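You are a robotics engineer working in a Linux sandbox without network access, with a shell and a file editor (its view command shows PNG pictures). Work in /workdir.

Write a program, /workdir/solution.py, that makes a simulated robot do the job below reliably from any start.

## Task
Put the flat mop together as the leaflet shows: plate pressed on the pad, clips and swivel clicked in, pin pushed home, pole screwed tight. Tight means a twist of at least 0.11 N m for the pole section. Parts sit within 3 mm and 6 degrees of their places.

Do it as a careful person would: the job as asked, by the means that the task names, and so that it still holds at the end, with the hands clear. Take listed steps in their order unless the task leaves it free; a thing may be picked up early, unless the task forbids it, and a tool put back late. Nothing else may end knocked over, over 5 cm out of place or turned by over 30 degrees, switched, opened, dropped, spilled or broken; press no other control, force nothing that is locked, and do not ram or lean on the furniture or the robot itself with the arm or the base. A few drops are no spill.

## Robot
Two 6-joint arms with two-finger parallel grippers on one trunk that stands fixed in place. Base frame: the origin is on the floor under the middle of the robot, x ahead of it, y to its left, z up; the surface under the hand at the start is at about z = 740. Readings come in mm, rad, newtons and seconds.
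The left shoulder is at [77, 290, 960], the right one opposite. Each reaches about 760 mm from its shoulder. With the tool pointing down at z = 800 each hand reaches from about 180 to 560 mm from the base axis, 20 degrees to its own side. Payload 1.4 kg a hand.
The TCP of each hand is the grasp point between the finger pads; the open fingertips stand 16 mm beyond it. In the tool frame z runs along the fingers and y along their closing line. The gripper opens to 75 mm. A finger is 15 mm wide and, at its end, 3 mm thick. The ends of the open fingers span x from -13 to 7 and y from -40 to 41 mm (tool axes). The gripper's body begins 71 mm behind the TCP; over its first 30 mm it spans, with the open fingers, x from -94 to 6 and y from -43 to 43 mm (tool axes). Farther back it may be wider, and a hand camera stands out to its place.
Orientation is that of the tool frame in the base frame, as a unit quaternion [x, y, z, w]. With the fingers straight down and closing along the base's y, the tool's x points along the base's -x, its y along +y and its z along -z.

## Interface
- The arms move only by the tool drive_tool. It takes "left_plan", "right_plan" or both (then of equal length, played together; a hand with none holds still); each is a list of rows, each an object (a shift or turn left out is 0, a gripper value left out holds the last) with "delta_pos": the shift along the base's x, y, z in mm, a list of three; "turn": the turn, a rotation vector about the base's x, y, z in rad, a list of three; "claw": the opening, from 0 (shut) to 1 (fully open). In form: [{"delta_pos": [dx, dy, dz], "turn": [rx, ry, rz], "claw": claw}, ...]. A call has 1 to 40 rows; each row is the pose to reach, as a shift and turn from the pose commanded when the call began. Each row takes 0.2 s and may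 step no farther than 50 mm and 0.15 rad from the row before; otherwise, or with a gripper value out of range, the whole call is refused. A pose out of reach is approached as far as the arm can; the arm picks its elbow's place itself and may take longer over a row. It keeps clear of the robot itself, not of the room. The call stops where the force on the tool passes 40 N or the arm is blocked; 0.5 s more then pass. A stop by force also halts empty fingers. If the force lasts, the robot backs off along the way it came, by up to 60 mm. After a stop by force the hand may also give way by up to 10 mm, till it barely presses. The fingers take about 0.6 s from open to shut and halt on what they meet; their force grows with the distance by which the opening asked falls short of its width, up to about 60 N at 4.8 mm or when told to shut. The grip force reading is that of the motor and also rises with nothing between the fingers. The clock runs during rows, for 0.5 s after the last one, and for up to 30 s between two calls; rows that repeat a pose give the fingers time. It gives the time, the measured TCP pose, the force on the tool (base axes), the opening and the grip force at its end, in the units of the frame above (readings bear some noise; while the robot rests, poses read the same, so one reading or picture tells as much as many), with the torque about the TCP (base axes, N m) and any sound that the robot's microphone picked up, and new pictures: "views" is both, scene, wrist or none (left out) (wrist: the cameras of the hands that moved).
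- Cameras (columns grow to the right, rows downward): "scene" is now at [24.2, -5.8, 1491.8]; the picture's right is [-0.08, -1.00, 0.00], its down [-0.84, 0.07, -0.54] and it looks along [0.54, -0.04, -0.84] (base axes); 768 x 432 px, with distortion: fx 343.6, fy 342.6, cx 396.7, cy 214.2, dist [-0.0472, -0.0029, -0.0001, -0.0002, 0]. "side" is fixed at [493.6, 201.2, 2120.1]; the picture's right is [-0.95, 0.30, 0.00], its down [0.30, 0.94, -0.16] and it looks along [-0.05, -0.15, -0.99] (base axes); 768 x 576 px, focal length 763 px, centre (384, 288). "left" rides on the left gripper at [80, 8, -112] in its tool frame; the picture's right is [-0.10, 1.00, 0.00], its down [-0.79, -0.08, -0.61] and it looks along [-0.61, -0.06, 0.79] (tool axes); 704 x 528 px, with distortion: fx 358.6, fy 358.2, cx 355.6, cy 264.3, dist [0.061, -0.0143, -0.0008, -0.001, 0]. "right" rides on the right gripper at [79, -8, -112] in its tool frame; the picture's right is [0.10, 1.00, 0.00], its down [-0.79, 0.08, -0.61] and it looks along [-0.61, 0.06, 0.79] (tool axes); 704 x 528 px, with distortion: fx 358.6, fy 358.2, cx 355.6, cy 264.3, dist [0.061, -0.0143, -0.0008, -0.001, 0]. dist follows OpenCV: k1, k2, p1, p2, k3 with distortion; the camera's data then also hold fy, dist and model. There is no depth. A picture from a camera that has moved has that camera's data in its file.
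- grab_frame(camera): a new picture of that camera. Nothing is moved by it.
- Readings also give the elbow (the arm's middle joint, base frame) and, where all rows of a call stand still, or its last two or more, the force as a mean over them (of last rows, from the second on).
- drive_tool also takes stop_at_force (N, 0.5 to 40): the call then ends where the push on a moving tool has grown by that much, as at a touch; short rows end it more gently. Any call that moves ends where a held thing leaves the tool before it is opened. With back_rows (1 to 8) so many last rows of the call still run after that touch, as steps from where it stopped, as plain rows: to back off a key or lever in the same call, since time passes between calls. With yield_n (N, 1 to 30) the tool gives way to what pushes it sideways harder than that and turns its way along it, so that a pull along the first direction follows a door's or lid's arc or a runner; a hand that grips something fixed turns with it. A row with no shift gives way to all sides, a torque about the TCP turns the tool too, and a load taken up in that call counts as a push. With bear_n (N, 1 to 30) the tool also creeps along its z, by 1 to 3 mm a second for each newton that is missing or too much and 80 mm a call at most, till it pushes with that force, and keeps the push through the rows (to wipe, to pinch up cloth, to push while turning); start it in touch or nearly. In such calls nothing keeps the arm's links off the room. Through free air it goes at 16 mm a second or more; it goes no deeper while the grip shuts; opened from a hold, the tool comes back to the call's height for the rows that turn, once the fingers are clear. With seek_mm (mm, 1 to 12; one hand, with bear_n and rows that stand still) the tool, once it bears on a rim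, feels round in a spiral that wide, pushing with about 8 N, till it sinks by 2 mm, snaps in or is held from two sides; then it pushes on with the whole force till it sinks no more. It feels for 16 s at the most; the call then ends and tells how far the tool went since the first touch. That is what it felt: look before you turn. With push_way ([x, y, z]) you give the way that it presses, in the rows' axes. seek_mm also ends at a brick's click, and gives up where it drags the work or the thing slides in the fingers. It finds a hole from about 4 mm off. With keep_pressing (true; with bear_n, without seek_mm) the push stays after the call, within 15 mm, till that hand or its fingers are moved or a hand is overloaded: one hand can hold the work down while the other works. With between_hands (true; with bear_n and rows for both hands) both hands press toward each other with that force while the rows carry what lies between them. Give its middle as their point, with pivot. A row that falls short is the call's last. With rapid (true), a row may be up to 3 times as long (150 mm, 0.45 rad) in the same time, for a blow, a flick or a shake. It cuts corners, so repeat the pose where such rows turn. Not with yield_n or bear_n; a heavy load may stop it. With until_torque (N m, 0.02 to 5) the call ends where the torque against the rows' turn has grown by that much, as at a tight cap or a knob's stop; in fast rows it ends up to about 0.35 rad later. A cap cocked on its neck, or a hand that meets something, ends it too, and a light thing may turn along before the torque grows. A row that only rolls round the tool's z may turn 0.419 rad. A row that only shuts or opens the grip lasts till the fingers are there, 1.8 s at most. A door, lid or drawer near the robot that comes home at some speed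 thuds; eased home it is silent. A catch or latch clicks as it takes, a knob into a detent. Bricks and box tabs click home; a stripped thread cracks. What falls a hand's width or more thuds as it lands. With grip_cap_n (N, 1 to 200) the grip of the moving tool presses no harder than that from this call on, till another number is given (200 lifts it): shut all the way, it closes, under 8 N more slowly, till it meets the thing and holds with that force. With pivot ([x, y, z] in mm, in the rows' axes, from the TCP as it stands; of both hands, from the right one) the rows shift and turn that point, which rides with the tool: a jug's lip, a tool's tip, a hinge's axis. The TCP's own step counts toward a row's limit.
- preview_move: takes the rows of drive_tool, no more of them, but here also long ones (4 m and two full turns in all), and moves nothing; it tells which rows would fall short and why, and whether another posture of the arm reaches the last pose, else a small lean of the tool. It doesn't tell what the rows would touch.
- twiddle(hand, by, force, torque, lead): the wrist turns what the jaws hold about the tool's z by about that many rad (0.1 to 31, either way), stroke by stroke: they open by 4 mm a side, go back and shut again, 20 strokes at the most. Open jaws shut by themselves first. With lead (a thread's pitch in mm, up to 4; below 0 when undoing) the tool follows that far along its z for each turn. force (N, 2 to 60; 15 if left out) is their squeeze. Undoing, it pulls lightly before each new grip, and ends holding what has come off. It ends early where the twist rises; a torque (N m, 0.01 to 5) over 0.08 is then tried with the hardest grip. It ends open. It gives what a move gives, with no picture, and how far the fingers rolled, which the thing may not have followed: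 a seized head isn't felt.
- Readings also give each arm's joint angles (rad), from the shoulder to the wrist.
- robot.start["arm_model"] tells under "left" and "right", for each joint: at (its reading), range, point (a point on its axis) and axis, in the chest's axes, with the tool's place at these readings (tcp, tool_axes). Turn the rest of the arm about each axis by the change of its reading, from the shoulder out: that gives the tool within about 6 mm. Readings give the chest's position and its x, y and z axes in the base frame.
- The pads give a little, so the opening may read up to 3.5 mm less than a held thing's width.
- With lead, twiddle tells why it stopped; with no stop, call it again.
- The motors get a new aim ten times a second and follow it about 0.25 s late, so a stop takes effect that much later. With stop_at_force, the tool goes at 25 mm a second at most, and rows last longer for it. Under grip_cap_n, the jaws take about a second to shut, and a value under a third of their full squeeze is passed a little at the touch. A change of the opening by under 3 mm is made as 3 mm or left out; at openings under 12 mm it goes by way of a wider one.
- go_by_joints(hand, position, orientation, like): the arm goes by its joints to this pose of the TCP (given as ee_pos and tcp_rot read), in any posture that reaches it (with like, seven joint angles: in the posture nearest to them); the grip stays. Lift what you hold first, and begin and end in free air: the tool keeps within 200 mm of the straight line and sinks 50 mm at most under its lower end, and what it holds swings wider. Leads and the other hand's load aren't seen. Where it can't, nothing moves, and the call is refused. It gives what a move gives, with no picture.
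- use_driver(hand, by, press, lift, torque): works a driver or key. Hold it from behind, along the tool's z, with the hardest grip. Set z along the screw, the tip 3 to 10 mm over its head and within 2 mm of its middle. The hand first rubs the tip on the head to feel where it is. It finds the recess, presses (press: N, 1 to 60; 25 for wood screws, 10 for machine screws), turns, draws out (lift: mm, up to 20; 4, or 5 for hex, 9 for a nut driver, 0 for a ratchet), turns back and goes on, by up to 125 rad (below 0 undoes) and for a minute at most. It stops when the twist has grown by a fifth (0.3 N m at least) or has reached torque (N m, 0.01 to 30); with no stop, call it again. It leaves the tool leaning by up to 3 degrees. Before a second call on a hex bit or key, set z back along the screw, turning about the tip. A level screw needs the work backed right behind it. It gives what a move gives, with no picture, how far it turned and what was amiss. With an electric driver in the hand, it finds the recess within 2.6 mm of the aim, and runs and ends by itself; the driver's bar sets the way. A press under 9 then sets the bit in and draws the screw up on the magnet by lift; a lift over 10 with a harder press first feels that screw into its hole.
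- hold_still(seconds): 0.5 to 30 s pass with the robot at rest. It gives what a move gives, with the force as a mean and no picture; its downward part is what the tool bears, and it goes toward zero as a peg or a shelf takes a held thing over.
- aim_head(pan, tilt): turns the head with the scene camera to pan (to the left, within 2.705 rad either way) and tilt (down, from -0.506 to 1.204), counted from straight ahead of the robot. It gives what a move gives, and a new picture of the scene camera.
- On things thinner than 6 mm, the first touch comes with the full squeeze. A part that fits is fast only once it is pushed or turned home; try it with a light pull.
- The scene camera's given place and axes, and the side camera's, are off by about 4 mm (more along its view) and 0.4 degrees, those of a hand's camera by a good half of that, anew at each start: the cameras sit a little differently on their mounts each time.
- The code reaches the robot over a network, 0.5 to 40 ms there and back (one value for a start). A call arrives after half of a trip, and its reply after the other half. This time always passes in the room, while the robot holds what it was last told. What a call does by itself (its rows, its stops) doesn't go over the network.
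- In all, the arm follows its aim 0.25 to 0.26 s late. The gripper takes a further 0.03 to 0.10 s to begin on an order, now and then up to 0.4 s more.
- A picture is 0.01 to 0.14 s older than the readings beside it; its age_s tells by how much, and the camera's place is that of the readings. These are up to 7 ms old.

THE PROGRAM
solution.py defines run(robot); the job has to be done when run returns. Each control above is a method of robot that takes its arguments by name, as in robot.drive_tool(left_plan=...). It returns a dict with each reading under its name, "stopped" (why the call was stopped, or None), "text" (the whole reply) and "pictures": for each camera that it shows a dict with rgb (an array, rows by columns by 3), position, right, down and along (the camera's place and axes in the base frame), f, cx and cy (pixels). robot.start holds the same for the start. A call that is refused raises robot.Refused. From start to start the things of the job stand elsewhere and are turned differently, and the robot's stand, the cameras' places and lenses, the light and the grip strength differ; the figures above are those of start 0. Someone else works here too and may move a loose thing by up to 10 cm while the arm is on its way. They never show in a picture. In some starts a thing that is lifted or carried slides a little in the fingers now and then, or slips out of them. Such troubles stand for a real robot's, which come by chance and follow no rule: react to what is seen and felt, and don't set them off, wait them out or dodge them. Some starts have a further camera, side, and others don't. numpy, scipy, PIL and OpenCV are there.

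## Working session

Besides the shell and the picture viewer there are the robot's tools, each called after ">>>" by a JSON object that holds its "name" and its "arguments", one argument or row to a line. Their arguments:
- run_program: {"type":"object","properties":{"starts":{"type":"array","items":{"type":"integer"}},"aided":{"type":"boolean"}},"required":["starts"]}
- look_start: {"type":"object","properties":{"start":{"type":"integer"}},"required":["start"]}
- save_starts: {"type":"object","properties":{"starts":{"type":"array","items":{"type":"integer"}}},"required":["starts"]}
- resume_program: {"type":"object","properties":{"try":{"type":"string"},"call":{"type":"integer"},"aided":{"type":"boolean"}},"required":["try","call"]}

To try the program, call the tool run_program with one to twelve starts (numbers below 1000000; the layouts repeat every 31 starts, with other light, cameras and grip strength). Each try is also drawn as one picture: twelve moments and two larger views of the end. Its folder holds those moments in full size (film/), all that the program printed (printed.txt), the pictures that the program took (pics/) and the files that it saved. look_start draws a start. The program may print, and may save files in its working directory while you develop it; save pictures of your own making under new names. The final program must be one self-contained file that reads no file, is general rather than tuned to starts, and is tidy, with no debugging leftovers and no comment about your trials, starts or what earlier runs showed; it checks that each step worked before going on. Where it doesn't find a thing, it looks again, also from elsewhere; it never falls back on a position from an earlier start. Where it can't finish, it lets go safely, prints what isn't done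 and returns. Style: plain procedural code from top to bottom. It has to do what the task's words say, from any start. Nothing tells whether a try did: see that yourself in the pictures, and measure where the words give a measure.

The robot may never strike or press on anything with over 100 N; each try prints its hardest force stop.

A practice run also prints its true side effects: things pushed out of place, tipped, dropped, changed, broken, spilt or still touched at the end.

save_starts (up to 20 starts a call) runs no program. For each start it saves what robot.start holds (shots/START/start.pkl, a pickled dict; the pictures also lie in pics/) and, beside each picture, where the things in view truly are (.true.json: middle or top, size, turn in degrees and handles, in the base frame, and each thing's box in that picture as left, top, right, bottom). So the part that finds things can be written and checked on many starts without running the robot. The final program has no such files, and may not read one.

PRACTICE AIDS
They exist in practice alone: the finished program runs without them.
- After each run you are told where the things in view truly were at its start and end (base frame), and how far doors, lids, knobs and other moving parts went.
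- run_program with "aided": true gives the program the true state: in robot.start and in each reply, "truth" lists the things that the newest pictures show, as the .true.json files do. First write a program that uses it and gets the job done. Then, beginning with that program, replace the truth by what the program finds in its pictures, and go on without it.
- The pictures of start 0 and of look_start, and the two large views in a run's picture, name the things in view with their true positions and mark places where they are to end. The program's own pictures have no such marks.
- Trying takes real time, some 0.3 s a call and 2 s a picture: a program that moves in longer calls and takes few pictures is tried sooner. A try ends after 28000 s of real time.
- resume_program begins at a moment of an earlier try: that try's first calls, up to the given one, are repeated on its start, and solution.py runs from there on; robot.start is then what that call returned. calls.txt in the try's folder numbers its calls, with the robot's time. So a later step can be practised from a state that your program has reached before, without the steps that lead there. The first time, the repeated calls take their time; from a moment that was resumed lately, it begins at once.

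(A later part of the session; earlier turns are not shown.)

```bash
cd /workdir; cat src/f_see.py src/g_find.py
```

```text
# ---------------------------------------------------------------- looking

TAN = np.array([138.0, 130.0, 105.0])
TALL = ("leaflet", "pole", "socket", "holder")


def polygons(view, point_sets):
    return [cv2.convexHull(project(view, points).astype(np.float32))[:, 0] for points in point_sets
            if ((points - view["T"][:3, 3]) @ view["T"][:3, 2]).max() > 20]


def paint(size, outlines, grow=0):
    image = np.zeros(size, np.uint8)
    for outline in outlines:
        cv2.fillConvexPoly(image, np.round(outline * 8).astype(np.int32), 1, cv2.LINE_8, 3)
    return cv2.dilate(image, np.ones((2 * grow + 1,) * 2, np.uint8)) > 0


def silhouette(view, names, grow):
    sets = [apply(S["at"][name], s["points"]) for name in names if name in S["at"] for s in form_of(name)["solids"]]
    return paint(view["free"].shape, polygons(view, sets), grow)


def hide_robot(view, camera):
    """Mark what the robot's own parts cover in a view."""
    for hand in HANDS:
        sets = [apply(tool(hand), piece) for piece in gripper_pieces(hand, S["opening"][hand])]
        view["free"][paint(view["free"].shape, polygons(view, sets), 3 if hand == camera else 6)] = 0
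        if hand != camera:
            centres, radii = (a[0][40:] if a.ndim > 1 else a[40:] for a in arm_balls(hand, S["q"][hand][None], hand_balls(hand, 75)))
            depth = (centres - view["T"][:3, 3]) @ view["T"][:3, 2]
            for uv, radius, z in zip(project(view, centres), radii, depth):
                if z > 40:
                    cv2.circle(view["free"], (round(uv[0]), round(uv[1])), round((radius + 4) * view["f"][0] / z), 0, -1)
    if camera == "scene":
        rim_ = samples((162, -432, 862), (162, 432, 862), 50)
        outline = np.round(project(view, np.vstack([rim_, (-60, 432, 862), (-60, -432, 862)]))).astype(np.int32)
        cv2.fillPoly(view["free"], [outline], 0)


def table_margin(points):
    """How far inside the table's outline these points lie."""
    T, half = S["table"]
    return (half - np.abs(apply(inv(T), points)[..., :2])).min(-1)


def balance(view, camera):
    """Take the camera's colour cast and brightness out, by the table's colour, and sort the pixels by colour."""
    h, w = view["free"].shape
    grid = np.mgrid[4:w:8, 4:h:8].reshape(2, -1).T
    bare = (view["free"] > 0) & ~silhouette(view, S["at"], 4)
    grid = grid[bare[grid[:, 1], grid[:, 0]] & (table_margin(on_level(view, grid, TABLE)) > 20)]
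    L = np.log(view["rgb"][grid[:, 1], grid[:, 0]] + 1)
    gain = S["gain"].get(camera, np.ones(3))
    for width in (0.09,) if camera in S["gain"] else (0.16, 0.07):
        d = L + np.log(gain / TAN)
        tan = (np.abs(d - d[:, 1:2]).max(1) < width) & (d[:, 1] > -1)
        if tan.sum() > 60:
            gain = S["gain"][camera] = gain / np.exp(np.median(d[tan], axis=0))
    view["rgb"] *= gain.astype(np.float32)
    L = np.log((cv2.GaussianBlur(view["rgb"], (0, 0), 0.6 if camera == "scene" else 1.0) + 4) / (TAN + 4))
    red, blue, light = L[..., 0] - L[..., 1], L[..., 2] - L[..., 1], L[..., 1]
    pale = (blue > 0.13) & (red > -0.33) & (red < 0.1)
    view["is"] = {"teal": (red <= -0.33) & (blue > 0.1), "red": red > 0.38, "wood": (red > 0.09) & (blue < -0.07),
                  "grey": pale & (light < 0.12) & (light > -1.1), "white": pale & (light > -0.05),
                  "table": (np.abs(red) < 0.08) & (np.abs(blue) < 0.06) & (light > -0.5)}
    bright = cv2.findContours(((blue > 0.08) & (light > 0.28)).astype(np.uint8), cv2.RETR_EXTERNAL, cv2.CHAIN_APPROX_SIMPLE)[0]
    view["is"]["paper"] = cv2.drawContours(np.zeros((h, w), np.uint8), bright, -1, 1, -1) > 0
    view["light"] = light
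    return view


def head_view():
    view = make_view(call("grab_frame", camera="scene")["pictures"]["scene"])
    hide_robot(view, "scene")
    return dict(balance(view, "scene"), reach=5)


def hand_view(hand):
    picture = call("grab_frame", camera=hand)["pictures"][hand]
    view = dict(make_view(picture), T=tool(hand) @ S["mount"][hand], hand=hand)
    hide_robot(view, hand)
    return balance(view, hand)


def find_table(view):
    """The table's top as a rectangle, from the pixels of its colour."""
    count, labels, stats, _ = cv2.connectedComponentsWithStats(
        cv2.morphologyEx((view["is"]["table"] & (view["free"] > 0)).astype(np.uint8), cv2.MORPH_OPEN, np.ones((9, 9))))
    if count < 2:
        raise Trouble("the table isn't in sight")
    points = on_level(view, np.argwhere(labels == 1 + stats[1:, 4].argmax())[:, ::-1], TABLE)
    centre, size, angle = cv2.minAreaRect(points[:, :2].astype(np.float32))
    S["table"] = pose(spin(2, math.radians(angle)), (*centre, TABLE)), np.array(size) / 2


def support_at(point, name):
    """The height of what a thing would rest on here."""
    tops = [TABLE]
    for other, half, top in (("pad", (175, 57), PAD_TOP), ("plate", (165, 47), PLATE_TOP)):
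        if other in S["at"] and name not in (other, "pad", "leaflet", "holder") and not holder_of(other):
            if (np.abs(apply(inv(S["at"][other]), point)[:2]) < half).all():
                tops.append(S["at"][other][2, 3] + top)
    return max(tops)


def resting(name, R, point):
    """The pose of a thing that rests, turned like this, with its middle over a point."""
    upright_pole = name == "pole" and R[2, 2] > 0.9
    height = (TABLE + 12 if upright_pole else support_at(point, name)) + foot_of(name, R)
    return pose(R, np.r_[(point - R @ middle_of(name))[:2], height])


def surroundings(*names):
    return [(form_of(name), T) for name, T in S["at"].items() if name not in names]


def candidates(view, name, near=None, within=150.0, rests=None, apart=()):
    """Poses at which a thing's silhouette matches the pixels of its colour, the best first, with their scores."""
    form, known = form_of(name), [other for other in S["at"] if other != name and other not in apart]
    own = view["is"][form["colour"]].copy()
    alike = [other for other in known if form_of(other)["colour"] == form["colour"] or other in ("leaflet", "pole")]
    grow = 3 if "hand" not in view else 7
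    unknown = (view["free"] == 0) | (own & silhouette(view, alike, grow)) | silhouette(view, set(known) & set(TALL), 0)
    if form["colour"] in ("grey", "teal"):
        edging = silhouette(view, [other for other in known if other in ("pad", "plate", "socket")], grow)
        dark = view["light"] < np.median(view["light"][edging]) - 0.4 if edging.any() else own
        solid = cv2.morphologyEx(own.astype(np.uint8), cv2.MORPH_OPEN, np.ones((2 * grow - 1,) * 2)) > 0
        own &= ~edging | (solid & dark if form["colour"] == "grey" else solid)
    own &= ~unknown
    count, labels, stats, centres = cv2.connectedComponentsWithStats(own.astype(np.uint8))
    anchor = form["painted"][0]["points"].mean(0) if name in ("pole", "leaflet") else middle_of(name)
    found = []
    for k in 1 + np.argsort(-stats[1:, 4])[:14]:
        for order, rest in enumerate(RESTS.get(kind_of(name), [np.eye(3)])[:rests]):
            half_turn = abs(rest[2, 2]) > 0.99 and name not in ("pin", "leaflet")
            yaws = np.arange(0, math.pi if half_turn else 2 * math.pi, math.radians(7.5 if name in ("plate", "pad") else 15))
            yaws = np.radians(np.arange(-130, -49, 5)) if name == "leaflet" else yaws[:1] if name == "pole" and half_turn else yaws
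            for yaw in yaws:
                match = match_silhouette(view, name, spin(2, yaw) @ rest, anchor, centres[k], stats[k, 4], own, unknown, near, within)
                if match is None:
                    break
                found.append((match[0] - 0.03 * order, match[1], k))
    return sorted(found, key=lambda f: -f[0])


def match_silhouette(view, name, R, anchor, pixel, area, own, unknown, near, within):
    T = resting(name, R, on_level(view, [pixel], TABLE + 15)[0])
    for _ in range(2):
        spot = apply(T, anchor)
        T = resting(name, R, apply(T, middle_of(name)) + on_level(view, [pixel], spot[2])[0] - spot)
    middle = apply(T, middle_of(name))
    if table_margin(middle) < -40 or (near is not None and np.linalg.norm((middle - near)[:2]) > within):
        return None
    outlines = polygons(view, [apply(T, s["points"]) for s in form_of(name)["painted"]])
    size = sum(cv2.contourArea(outline) for outline in outlines)
    if not outlines or not 0.1 * size < area < 12 * size:
        return None
    scale = min(1.0, 26 / math.sqrt(size))
    rim_, slack = 3, max(4, round(0.5 * math.sqrt(size) * scale))
    low = np.floor(np.vstack(outlines).min(0) * scale) - rim_ - 1
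    width, height = (np.ceil(np.vstack(outlines).max(0) * scale) + rim_ + 2 - low).astype(int)
    shapes = [(outline * scale - low) * 3 + 1 for outline in outlines]
    inside, around = (cv2.resize(paint((3 * height, 3 * width), shapes, grow).astype(np.float32), (width, height),
                                 interpolation=cv2.INTER_AREA) for grow in (0, 3 * rim_))
    M = np.array([[scale, 0, slack - low[0]], [0, scale, slack - low[1]]])
    hits, blind = (cv2.warpAffine(mask.view(np.uint8), M, (width + 2 * slack, height + 2 * slack), flags=cv2.INTER_NEAREST,
                                  borderValue=border).astype(np.float32) for mask, border in ((own, 0), (unknown, 1)))
    score = (cv2.matchTemplate(hits, 3 * inside - around, cv2.TM_CCORR) + 1.3 * cv2.matchTemplate(blind, inside, cv2.TM_CCORR)) / inside.sum() - 1
    _, best, _, where = cv2.minMaxLoc(score)
    spot = apply(T, anchor)
    moved = on_level(view, project(view, spot[None]) + (np.array(where) - slack) / scale, spot[2])[0]
    return best, resting(name, R, middle + moved - spot)


def search(view, name, near=None, within=150.0, rests=None, apart=()):
    """Find a thing in a view: the best few silhouettes are fitted to the edges, and the best fit is given."""
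    close, best = "hand" in view, None
    found = candidates(view, name, near, within, rests, apart)
    for match, T, _ in [f for f in found[:6 if close else 3] if f[0] > max(0.05, found[0][0] - 0.25)]:
        for lean in (0.8, 15) if close and kind_of(name) in ("socket", "clip", "fork", "pin") else (0.8,) if close else (0.2,):
            prior = belief((12, 12, max(lean / 2, 2 if close else 1)), (lean, lean, 12))
            reaches = (14, 10, 7, 5, 3, 2, 2) if close else (5, 4, 3, 2, 2)
            result = fit_one(view, form_of(name), T, prior, surroundings(name, *apart), reaches)
            result.update(match=match, merit=result["score"] + (0.4 if close else 1.5) * match - 0.1 * (lean > 1))
            if best is None or result["merit"] > best["merit"]:
                best = result
            if result["score"] > 0.75:
                break
    return best


def survey(view, names):
    """Find these things in a view of the head's camera, the big ones first. Gives those that weren't found."""
    before = {name: S["at"].pop(name) for name in names if name in S["at"]}
    for name in ("leaflet", "plate", "pad", "holder", "pole", "socket", "pin", "fork", "clip1", "clip2"):
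        for rests in (1, None) if name in names else ():
            result = search(view, name, rests=rests)
            if result and result["match"] > (0.55 if rests == 1 and kind_of(name) in RESTS else 0.15):
                S["at"][name] = result["T"]
                break
        S.setdefault('dbg', {})[name] = name in names and result and (round(result['match'], 2), round(result['score'], 2))
    return [name for name in names if name not in S["at"]]


# ---------------------------------------------------------------- close looks and calibration
# Every close look at the resting plate refines the arms' calibration (a Kalman filter whose last three
# states are the plate's shift and turn on the table).

JOINT_NOISE = np.radians([0.2, 0.15, 0.15, 0.25, 0.2, 0.2])


def mop_pieces():
    return [(FORMS["plate"], np.eye(4))] + [(form_of(name), seat) for name, seat in S["seat"].items() if name != "pad"]


def plate_may_have_moved(mm=30.0, degrees=10.0):
    S["P"][28:, 28:] += np.diag([mm, mm, math.radians(degrees)]) ** 2


def plate_height():
    return TABLE + (PAD_TOP if "pad" in S["seat"] else 0)


def plate_error(hand, seen, x):
    """The twist from where the plate should lie to where a camera's sight of it puts it, and its slope in the states."""
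    def error(x):
        lying = nudged(level(S["at"]["plate"], plate_height()), np.r_[x[28:30], 0, 0, 0, x[30]])
        return twist(tool_at(hand, S["q"][hand], x) @ S["mount"][hand] @ seen, lying)

    at = error(x)
    return at, np.array([error(x + 1e-5 * step) - at for step in np.eye(len(x))]).T / 1e-5


def arm_noise(hand, point):
    J = jacobian(hand, S["q"][hand])
    J[:3] -= skew(point - tool(hand)[:3, 3]) @ J[3:]
    return J @ np.diag(JOINT_NOISE ** 2) @ J.T + np.linalg.inv(belief(0.5, 0.1))


def sight_plate(view):
    """Fit the resting plate in a hand's view and learn from it. Gives the fit, in the frame of the corrected view."""
    hand, expected = view["hand"], S["at"]["plate"]
    H = plate_error(hand, inv(view["T"]) @ expected, S["x"])[1]
    noise = arm_noise(hand, expected[:3, 3])
    cov, best = H @ S["P"] @ H.T + 2 * noise, None
    wide = np.sqrt(np.trace(cov[:3, :3])) > 8
    for attempt in range(8 if wide else 3):
        start = nudged(expected, S["rng"].multivariate_normal(np.zeros(6), cov) * min(attempt, 0.6))
        result = fit([view], [body(mop_pieces(), expected, np.linalg.inv(cov), start)], surroundings("plate", *S["seat"]),
                     (40, 28, 20, 14, 10, 7, 5, 3, 2, 2) if wide or attempt else (12, 8, 5, 3, 2, 2))[0]
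        best = result if best is None or result["score"] > best["score"] else best
        if best["score"] > 0.72:
            break
    if best["score"] < 0.5 or best["count"] < 40:
        return None
    seen, x = inv(view["T"]) @ best["T"], S["x"]
    repeats = sum(np.abs(q - S["q"][hand]).max() < 0.2 for q in S["used"].setdefault(hand, []))
    noise = (noise + 0.4 * np.linalg.inv(best["info"] + belief(100, 30))) * (1 + repeats) ** 2
    for _ in range(3):
        error, H = plate_error(hand, seen, x)
        error = error + H @ (S["x"] - x)
        spread = H @ S["P"] @ H.T + noise
        K = S["P"] @ H.T @ np.linalg.inv(spread)
        x = S["x"] - K @ error
    best["surprise"] = error @ np.linalg.solve(spread, error)
    if best["surprise"] < 40:
        S["used"][hand].append(S["q"][hand])
        put("plate", nudged(level(expected, plate_height()), np.r_[x[28:30], 0, 0, 0, x[30]]))
        S["x"], S["P"] = np.r_[x[:28], 0, 0, 0], S["P"] - K @ H @ S["P"]
        view["T"] = tool(hand) @ S["mount"][hand]
    return dict(best, T=view["T"] @ seen)


def viewpoint(hand, point, name, distance=(190, 260), roll=None, avoid=(), slope=(50, 88), room=22, toward=None):
    """A clear posture from which a hand's camera sees a point, unlike the sight lines in `avoid`."""
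    rng, n = S["rng"], 900
    down, azimuth = np.radians(rng.uniform(*slope, n)), rng.uniform(-math.pi, math.pi, n)
    sight = np.column_stack([np.cos(down) * np.cos(azimuth), np.cos(down) * np.sin(azimuth), -np.sin(down)])
    far = rng.uniform(distance[0], distance[1] + 150, n)
    R = spin(2, azimuth) @ spin(1, down + math.pi / 2) @ spin(2, rng.uniform(-math.pi, math.pi, n)) @ spin(0, -0.22)
    T = pose(R, point - sight * far[:, None]) @ inv(S["mount"][hand])
    q, ok = joints_for(hand, T, 0.12)
    cost = np.maximum(0, far - distance[1]) / 40 + 2 * np.abs(down - math.radians(sum(slope) / 2))
    cost += 0.4 * np.abs(q - S["q"][hand])[:, 3:].sum(1) if roll is None else 3 * np.abs(q[:, 5] - roll)
    if toward is not None:
        cost += 5 * (1 - np.cos(azimuth - math.atan2(toward[1], toward[0])))
    for line in avoid:
        cost += 4 * np.maximum(0, sight @ line - 0.8) / 0.2
    best = np.flatnonzero(ok)[np.argsort(cost[ok])][:120]
    if len(best):
        best = best[clearance(hand, q[best], 75, floor=TABLE + 15, alone=OTHER[hand] not in S["busy"]) > room]
    blockers = [(form, U) for form, U in surroundings(name, "pad", "plate")] + [({"solids": [SHELF]}, np.eye(4))]
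    for k in best:
        eye = point - sight[k] * far[k]
        if not any(crosses(form["solids"], apply(inv(U), eye), apply(inv(U), point)[None], 6, 0.8)[0] for form, U in blockers):
            return q[k], sight[k]
    return None, None


def align_camera(hand, views):
    """Correct where a hand's camera sits, by how it sees the open fingers."""
    fits = [fit_one(dict(view, T=S["mount"][hand], free=np.ones_like(view["free"])), finger_edges(hand), np.eye(4),
                    belief(2.2, 0.25), reaches=(14, 14, 10, 7, 5, 3, 2, 2)) for view in views]
    best = max(fits, key=lambda result: result["score"])
    if best["score"] > 0.55:
        S["mount"][hand] = inv(best["T"]) @ S["mount"][hand]


def calibrate(hand):
    """Look at the plate from three postures to learn how this arm differs from its readings."""
    learnt, lines, shots = 0, [], []
    for roll in (-1.2, 0.0, 1.2, -0.6, 0.6):
        q, line = viewpoint(hand, S["at"]["plate"][:3, 3], "plate", (240, 320), roll, lines, (40, 85), 40)
        if q is not None and learnt < 3:
            travel(hand, q, 75.0)
            lines.append(line)
            shots.append(hand_view(hand))
            if len(shots) == 1:
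                mount = S["mount"][hand]
            S["mount"][hand] = mount
            align_camera(hand, shots)
            shots[-1]["T"] = tool(hand) @ S["mount"][hand]
            result = spot_plate(shots[-1])
            learnt += result is not None
            note(hand, 'calibrate', result and (round(result['score'], 2), round(result['surprise'], 1)))
    if learnt < 2:
        raise Trouble(f"the {hand} camera doesn't find the plate")


def spot_plate(view):
    """Find the resting plate in a hand's view, also if it has been moved."""
    result = sight_plate(view)
    if result is None or result["surprise"] >= 40:
        found = result or search(view, "plate", S["at"]["plate"][:3, 3], 200, apart=S["seat"])
        if not found or (not result and found["match"] < 0.25):
            return None
        before = S["at"]["plate"]
        put("plate", level(nearest_twin("plate", found["T"], before), plate_height()))
        plate_may_have_moved()
        result = sight_plate(view)
        if result is None:
            put("plate", before)
    return result


def spot(view, name):
    """Find a resting thing in a hand's view, first where it was and then round there, and note its place."""
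    if name == "plate":
        return spot_plate(view)
    T, result = S["at"][name], None
    if name in S["seen"] or name in ("pad", "holder", "pole"):
        result = fit_one(view, form_of(name), T, belief((5, 5, 2), (1, 1, 5)), surroundings(name), (14, 10, 7, 5, 3, 2, 2))
    if result is None or result["score"] < 0.62:
        found = search(view, name, apply(T, middle_of(name)), 160)
        if found and found["match"] > 0.25 and (result is None or found["score"] > result["score"] + 0.08):
            result = dict(found, T=nearest_twin(name, found["T"], T))
    note('spot', name, result and (round(result['score'], 2), round(result['count']), round(result.get('match', 9), 2), twist(result['T'], T) * (1, 1, 1, 57, 57, 57)))
    if result is None or result["score"] < 0.4 or result["count"] < 15:
        return None
    put(name, result["T"])
    S["seen"].add(name)
    return result


def hands_by_distance(point):
    return sorted(HANDS, key=lambda hand: np.linalg.norm((point - arm_base(hand))[:2]))


def inspect(name, hands=None):
    """Look at a resting thing from close by, from another side if need be."""
    lines = []
    for _ in range(3):
        point = apply(S["at"][name], middle_of(name))
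        for hand in hands or hands_by_distance(point):
            q, line = viewpoint(hand, point, name, (280, 340) if name in ("pad", "plate", "pole") else (190, 240), avoid=lines,
                                slope=(30, 60) if name in ("socket", "pole") else (50, 85))
            if q is not None:
                travel(hand, q, 75.0)
                lines.append(line)
                if spot(hand_view(hand), name):
                    return
                break
    raise Trouble(f"the {kind_of(name)} isn't where it was seen")


def look_round():
    """Park both arms and find all loose things anew with the head's camera."""
    for hand in HANDS:
        park(hand)
    before, view = dict(S["at"]), head_view()
    names = [name for name in THINGS if name not in S["seat"] and (name != "plate" or not S["seat"])]
    for name in survey(view, names):
        if name in before:
            S["at"][name] = before[name]
    if "plate" in names:
        plate_may_have_moved(10, 2)
    S["seen"].clear()


THINGS = ("leaflet", "plate", "pad", "holder", "pole", "socket", "pin", "fork", "clip1", "clip2")
```

```bash
cd /workdir; cat src/h_grasp.py src/i_handle.py
```

```text
# ---------------------------------------------------------------- choosing grasps
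# A pinch is a point of a part for the fingertips, a closing line, the width there, and its cost for the
# last move and for carrying. A grasp is a pinch with the tool turned somehow about the closing line.

ROUND = [spin(2, a) @ EX for a in np.arange(0, math.pi - 0.01, math.pi / 12)]
PINCHES = {
    "plate": [((0, 0, z), axis, width, cost, cost) for z, cost in ((21, 0), (22.5, 0.3), (24, 0.7)) for axis, width in ((EX, 48.6), (EY, 40.6))],
    "clip": [((0, 0, z), axis, width, cost + more, cost + more) for z, cost in ((18, 0), (19.5, 0.3), (21, 0.7), (14, 0.2), (11, 0.5))
             for axis, width, more in ((EX, 26, 0), (EY, 62, 0.8))],
    "fork": [((0, 0, 35), EY, 26, 0, 0), ((0, 0, 24), EX, 34, 0.6, 0.6), ((0, 0, 17), EX, 34, 9, 0.1)]
    + [((0, y, z), EX, 34, 9, 0.3) for y in (-4, 4) for z in (15, 20)],
    "socket": [((0, 0, z), axis, 29, cost, cost) for z, cost in ((57, 0), (68, 0.4)) for axis in ROUND],
    "pin": [((0, -12, 0) + side * lift, np.cross(EY, side), 16, cost, cost) for side in (UP, -UP, EX, -EX)
            for lift, cost in ((2.5, 0), (4.5, 0.5))],
    "pole": [((0, 0, z), axis, 22, cost, cost) for z, cost in ((110, 0.2), (140, 0), (170, 0.3), (200, 0.6)) for axis in ROUND],
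}
IDEAL_TILT = {"plate": 0.1, "clip": 0.0, "fork": 0.1, "socket": 0.5, "pin": 0.6, "pole": 1.3}
STANDOFF, SPARE = 45.0, 22.0


def grasp_table(kind):
    rows = [(pose(frame(np.cross(axis, (0, 0, 1) if abs(axis[2]) < 0.5 else EY), s * np.asarray(axis)) @ spin(1, a), point)
             @ pose(None, (0, 0, -7)), width, last, carry)
            for point, axis, width, last, carry in PINCHES[kind] for s in (1, -1)
            for a in np.radians(np.arange(0, 360, 10 if kind in ("socket", "pole") else 5))]
    return dict(zip(("T", "width", "last", "carry"), map(np.array, zip(*rows))))


GRASPS = {kind: grasp_table(kind) for kind in PINCHES}


def open_for(width):
    return min(75.0, width + SPARE)


def grasp_costs(hand, name, place, among, way=None, depth=STANDOFF):
    """What it costs to have these grasps on a part at this place (inf where they can't be had or left)."""
    table, cost = GRASPS[kind_of(name)], np.full(len(GRASPS[kind_of(name)]["T"]), np.inf)
    index = np.flatnonzero(among)
    T = place @ table["T"][index]
    index, T = index[T[:, 2, 2] < 0.1], T[T[:, 2, 2] < 0.1]
    q, ok = joints_for(hand, T, 0.07)
    back, ok_back = joints_for(hand, shifted(T, -STANDOFF * T[:, :3, 2]), 0.02)
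    ok &= ok_back & joints_for(hand, shifted(T, -depth * (-UP if way is None else way)), 0.02)[1]
    before = dict(S["at"])
    put(name, place)
    for width in np.unique(table["width"][index[ok]]):
        some = np.flatnonzero(ok & (table["width"][index] == width))
        for postures in (q, (2 * q + back) / 3, back):
            some = some[clearance(hand, postures[some], open_for(width), alone=OTHER[hand] not in S["busy"]) > 1.0] if len(some) else some
        margin = np.minimum(q[some] - Q_LOW, Q_HIGH - q[some])
        cost[index[some]] = 2 * np.exp(-margin / 0.15).sum(1) + 2 * np.maximum(0, 0.95 - q[some, 2]) + 0.1 * np.abs(q[some, 5])
    S["at"] = before
    return cost


def tool_tilts(name, place):
    return np.arccos(np.clip(-(place @ GRASPS[kind_of(name)]["T"])[:, 2, 2], -1, 1))


def goal_costs(name, goals, way, depth, hands):
    """For each hand, the cost of each grasp at the best of the goals, and which goal that is."""
    table, result = GRASPS[kind_of(name)], {}
    for hand in hands:
        costs = np.array([grasp_costs(hand, name, goal, table["last"] < 5, way, depth) + table["last"]
                          + 3 * np.abs(tool_tilts(name, goal) - IDEAL_TILT[kind_of(name)]) for goal in goals])
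        result[hand] = costs.min(0), costs.argmin(0)
    return result


def free_spots(name, count=7):
    """Places on the table, well apart from each other, where a part may be set down for a while."""
    grid = np.array([(x, y, TABLE + 12) for x in range(230, 560, 20) for y in range(-480, 481, 20)], float)
    things = obstacles((name,))[1:]
    room = gaps(grid[:, None], np.zeros(1), things, 130.0)
    cost = 3 * np.maximum(0, 1 - room / 110) + np.abs(grid[:, 0] - 350) / 200 + np.abs(np.abs(grid[:, 1]) - 230) / 400
    cost += 2 * np.maximum(0, 1 - table_margin(grid) / 90) + S["rng"].uniform(0, 0.2, len(grid))
    cost[(room < 45) | (table_margin(grid) < 45) | kept_free(grid)] = np.inf
    spots = []
    for _ in range(count):
        if np.isfinite(cost.min()):
            spots.append((grid[cost.argmin()], cost.min()))
            cost[np.linalg.norm(grid - spots[-1][0], axis=1) < 110] = np.inf
    return spots


def kept_free(points):
    """Which points lie where the mop is still to go."""
    if "bench" not in S:
        return np.zeros(len(points), bool)
    return (np.abs(apply(inv(S["bench"]), points)[:, :2]) < (215, 100)).all(1)


def plan_relay(name, here, at_goal):
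    """The best way to set a part down elsewhere so that it can be taken well: (cost, hand, grasp, place)."""
    table, best = GRASPS[kind_of(name)], (np.inf, None, None, None)
    rests = [np.eye(3)] + [R for R in RESTS.get(kind_of(name), []) if abs(R[2, 2]) < 0.1 and name != "pole"]
    for spot_, spot_cost in free_spots(name):
        for R in rests:
            for yaw in np.arange(0, 2 * math.pi, math.pi / (2 if name == "socket" and R[2, 2] > 0.9 else 6)):
                place = resting(name, spin(2, yaw) @ R, spot_)
                base = spot_cost * 0.5 + (0 if R[2, 2] > 0.9 else 12 + np.linalg.norm(spot_[:2] - (370, 250 * np.sign(spot_[1]))) / 100)
                moves = []
                for hand, cost in here.items():
                    if base + cost.min() < best[0]:
                        total = cost + grasp_costs(hand, name, place, cost < cost.min() + 4)
                        total += np.maximum(0, tool_tilts(name, place) - 0.5)
                        moves.append((base + total.min(), hand, total.argmin(), place))
                move = min(moves, key=lambda m: m[0], default=best)
                if move[0] < best[0]:
                    then = min([(cost + grasp_costs(hand, name, place, cost < cost.min() + 3)).min()
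                                for hand, (cost, _) in at_goal.items() if R[2, 2] > 0.9] + [15.0 if at_goal else 0.0])
                    best = min(best, (move[0] + then, *move[1:]), key=lambda m: m[0])
    return best


def pick_costs(name, hands):
    table, T = GRASPS[kind_of(name)], S["at"][name]
    extra = table["carry"] + np.maximum(0, tool_tilts(name, T) - 0.5) * (name != "pole")
    return {hand: grasp_costs(hand, name, T, np.ones(len(extra), bool)) + extra for hand in hands}


def plan(name, goals, way=None, depth=STANDOFF, hands=HANDS, patience=2.5):
    """How to take a part next: (hand, grasp, where to, whether that is its goal)."""
    here, at_goal = pick_costs(name, HANDS), goal_costs(name, goals, way, depth, hands)
    ideal = min(cost.min() for cost, _ in at_goal.values())
    if not np.isfinite(ideal):
        raise Trouble(f"the place of the {kind_of(name)} is out of reach")
    cost, hand, grasp = min(((here[hand] + cost).min(), hand, (here[hand] + cost).argmin()) for hand, (cost, _) in at_goal.items())
    if cost > ideal + patience and name not in ("plate", "pole"):
        relay = plan_relay(name, here, at_goal)
        if relay[0] < cost + 1:
            return *relay[1:], False
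    if not np.isfinite(cost):
        raise Trouble(f"the {kind_of(name)} can't be taken as it lies")
    return hand, grasp, goals[at_goal[hand][1][grasp]], True


# ---------------------------------------------------------------- taking, carrying and setting down


def grip_prior(hand, name):
    return belief((1.5, 0.7, 1.5), (3, 3, 3) if name in ("socket", "pole") else (1.2, 3, 1.2), tool(hand)[:3, :3])


def held_body(hand):
    name = S["load"][hand][0]
    return body(mop_pieces() if name == "plate" else [(form_of(name), np.eye(4))], S["at"][name], grip_prior(hand, name))


def note_grip(hand, T):
    S["load"][hand] = (S["load"][hand][0], inv(tool(hand)) @ T)
    put(S["load"][hand][0], T)


def check_grip(hand):
    if not -5 < S["opening"][hand] - S["width"][hand] < 2.5:
        raise Trouble(f"the {hand} hand doesn't hold the {kind_of(S['load'][hand][0])}")


def look_at_load(hand, view):
    name, held = S["load"][hand][0], held_body(hand)
    others = surroundings(name, *(S["seat"] if name == "plate" else ()))
    result = fit([view], [held], others, (14, 10, 7, 5, 3, 2, 2))[0]
    for _ in range(8):
        if result["score"] < 0.55:
            start = nudged(held["T"], S["rng"].multivariate_normal(np.zeros(6), 8 * np.linalg.inv(held["prior"])))
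            again = fit([view], [dict(held, prior=held["prior"] / 16, start=start)], others, (20, 14, 10, 7, 5, 3, 2, 2))[0]
            result = again if again["score"] > result["score"] + 0.08 else result
    note('load', name, round(result['score'], 2), round(result['count']), D(twist(inv(tool(hand)) @ result['T'], S['load'][hand][1])))
    if result["score"] < 0.3:
        raise Trouble(f"the {kind_of(name)} doesn't sit well in the fingers")
    note_grip(hand, result["T"])


def take(hand, name, grasp):
    table = GRASPS[kind_of(name)]
    G, width = table["T"][grasp], table["width"][grasp]
    T = S["at"][name] @ G
    travel(hand, posture(hand, shifted(T, -STANDOFF * T[:3, 2])), open_for(width))
    for standoff in (16.0, 0.0):
        result = spot(hand_view(hand), name)
        if result is None:
            S["seen"].discard(name)
            raise Trouble(f"the {kind_of(name)} isn't where it was seen")
        d, T = twist(result["T"] @ G, T), result["T"] @ G
        if np.linalg.norm(d[:3]) > 14 or np.linalg.norm(d[3:]) > 0.2:
            raise Trouble(f"the {kind_of(name)} lies otherwise than it seemed")
        lowest = apply(T, [(x, y, 15) for x in (-4.6, 6.6) for y in (-width / 2, width / 2)])[:, 2].min()
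        T = shifted(T, UP * max(0, TABLE + 2.5 - lowest))
        reach(hand, shifted(T, -standoff * T[:3, 2]), 2.0 if standoff else 1.0, 1 if standoff else 5)
    note('at grasp', D(twist(tool(hand), T)))
    set_grip(hand, 0.0)
    grip = inv(tool(hand)) @ result["T"]
    grip[1, 3] -= (grip @ G)[1, 3]
    S["load"][hand], S["width"][hand] = (name, grip), width
    S["seen"].discard(name)
    note('gripped', name, S['opening'][hand], width)
    check_grip(hand)
    slide(hand, shifted(tool(hand), UP * (36 if name == "pole" else 22)), free=False)
    check_grip(hand)
    look_at_load(hand, hand_view(hand))


def tool_for(hand, place):
    return place @ inv(S["load"][hand][1])


def carry(hand, place):
    travel(hand, posture(hand, tool_for(hand, place)))
    check_grip(hand)


def let_go(hand, away=None):
    """Open the fingers without dragging the part and back the hand off."""
    name, width = S["load"][hand][0], S["width"][hand]
    S["load"][hand] = None
    set_grip(hand, min(75.0, width + 16))
    T = tool(hand)
    slide(hand, shifted(T, -STANDOFF * T[:3, 2] if away is None else away))
    if name == "plate":
        put("plate", level(S["at"]["plate"], plate_height()))
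        plate_may_have_moved(5, 2)


def set_down(hand, place):
    name = S["load"][hand][0]
    carry(hand, shifted(place, 22 * UP))
    look_at_load(hand, hand_view(hand))
    reach(hand, tool_for(hand, shifted(place, 4 * UP)), 1.0, 2)
    slide(hand, tool_for(hand, shifted(place, -3 * UP)), 3.0, free=False)
    note('set down', name, D(twist(S['at'][name], place)))
    let_go(hand)
    put(name, resting(name, place[:3, :3], apply(S["at"][name], middle_of(name))) if name != "plate" else S["at"][name])
    S["seen"].add(name)
    spot(hand_view(hand), name)


def fetch(name, goals, way=None, depth=STANDOFF, hands=HANDS):
    """Take a part so that it can go to one of its goals, setting it down to take it anew if need be."""
    for _ in range(5):
        if name not in S["seen"] and name != "plate":
            inspect(name)
        hand, grasp, place, last = plan(name, goals(), way, depth, hands)
        note('plan', name, hand, 'final' if last else 'relay', GRASPS[kind_of(name)]['width'][grasp], 'tilts', np.degrees([tool_tilts(name, S['at'][name])[grasp], tool_tilts(name, place)[grasp]]), place[:3, 3])
        take(hand, name, grasp)
        if last:
            return hand, place
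        set_down(hand, place)
    raise Trouble(f"no good grasp on the {kind_of(name)}")


def move_aside(name):
    inspect(name)
    _, hand, grasp, place = plan_relay(name, pick_costs(name, HANDS), {})
    if hand is None:
        raise Trouble(f"the {kind_of(name)} can't be moved aside")
    take(hand, name, grasp)
    set_down(hand, place)
```

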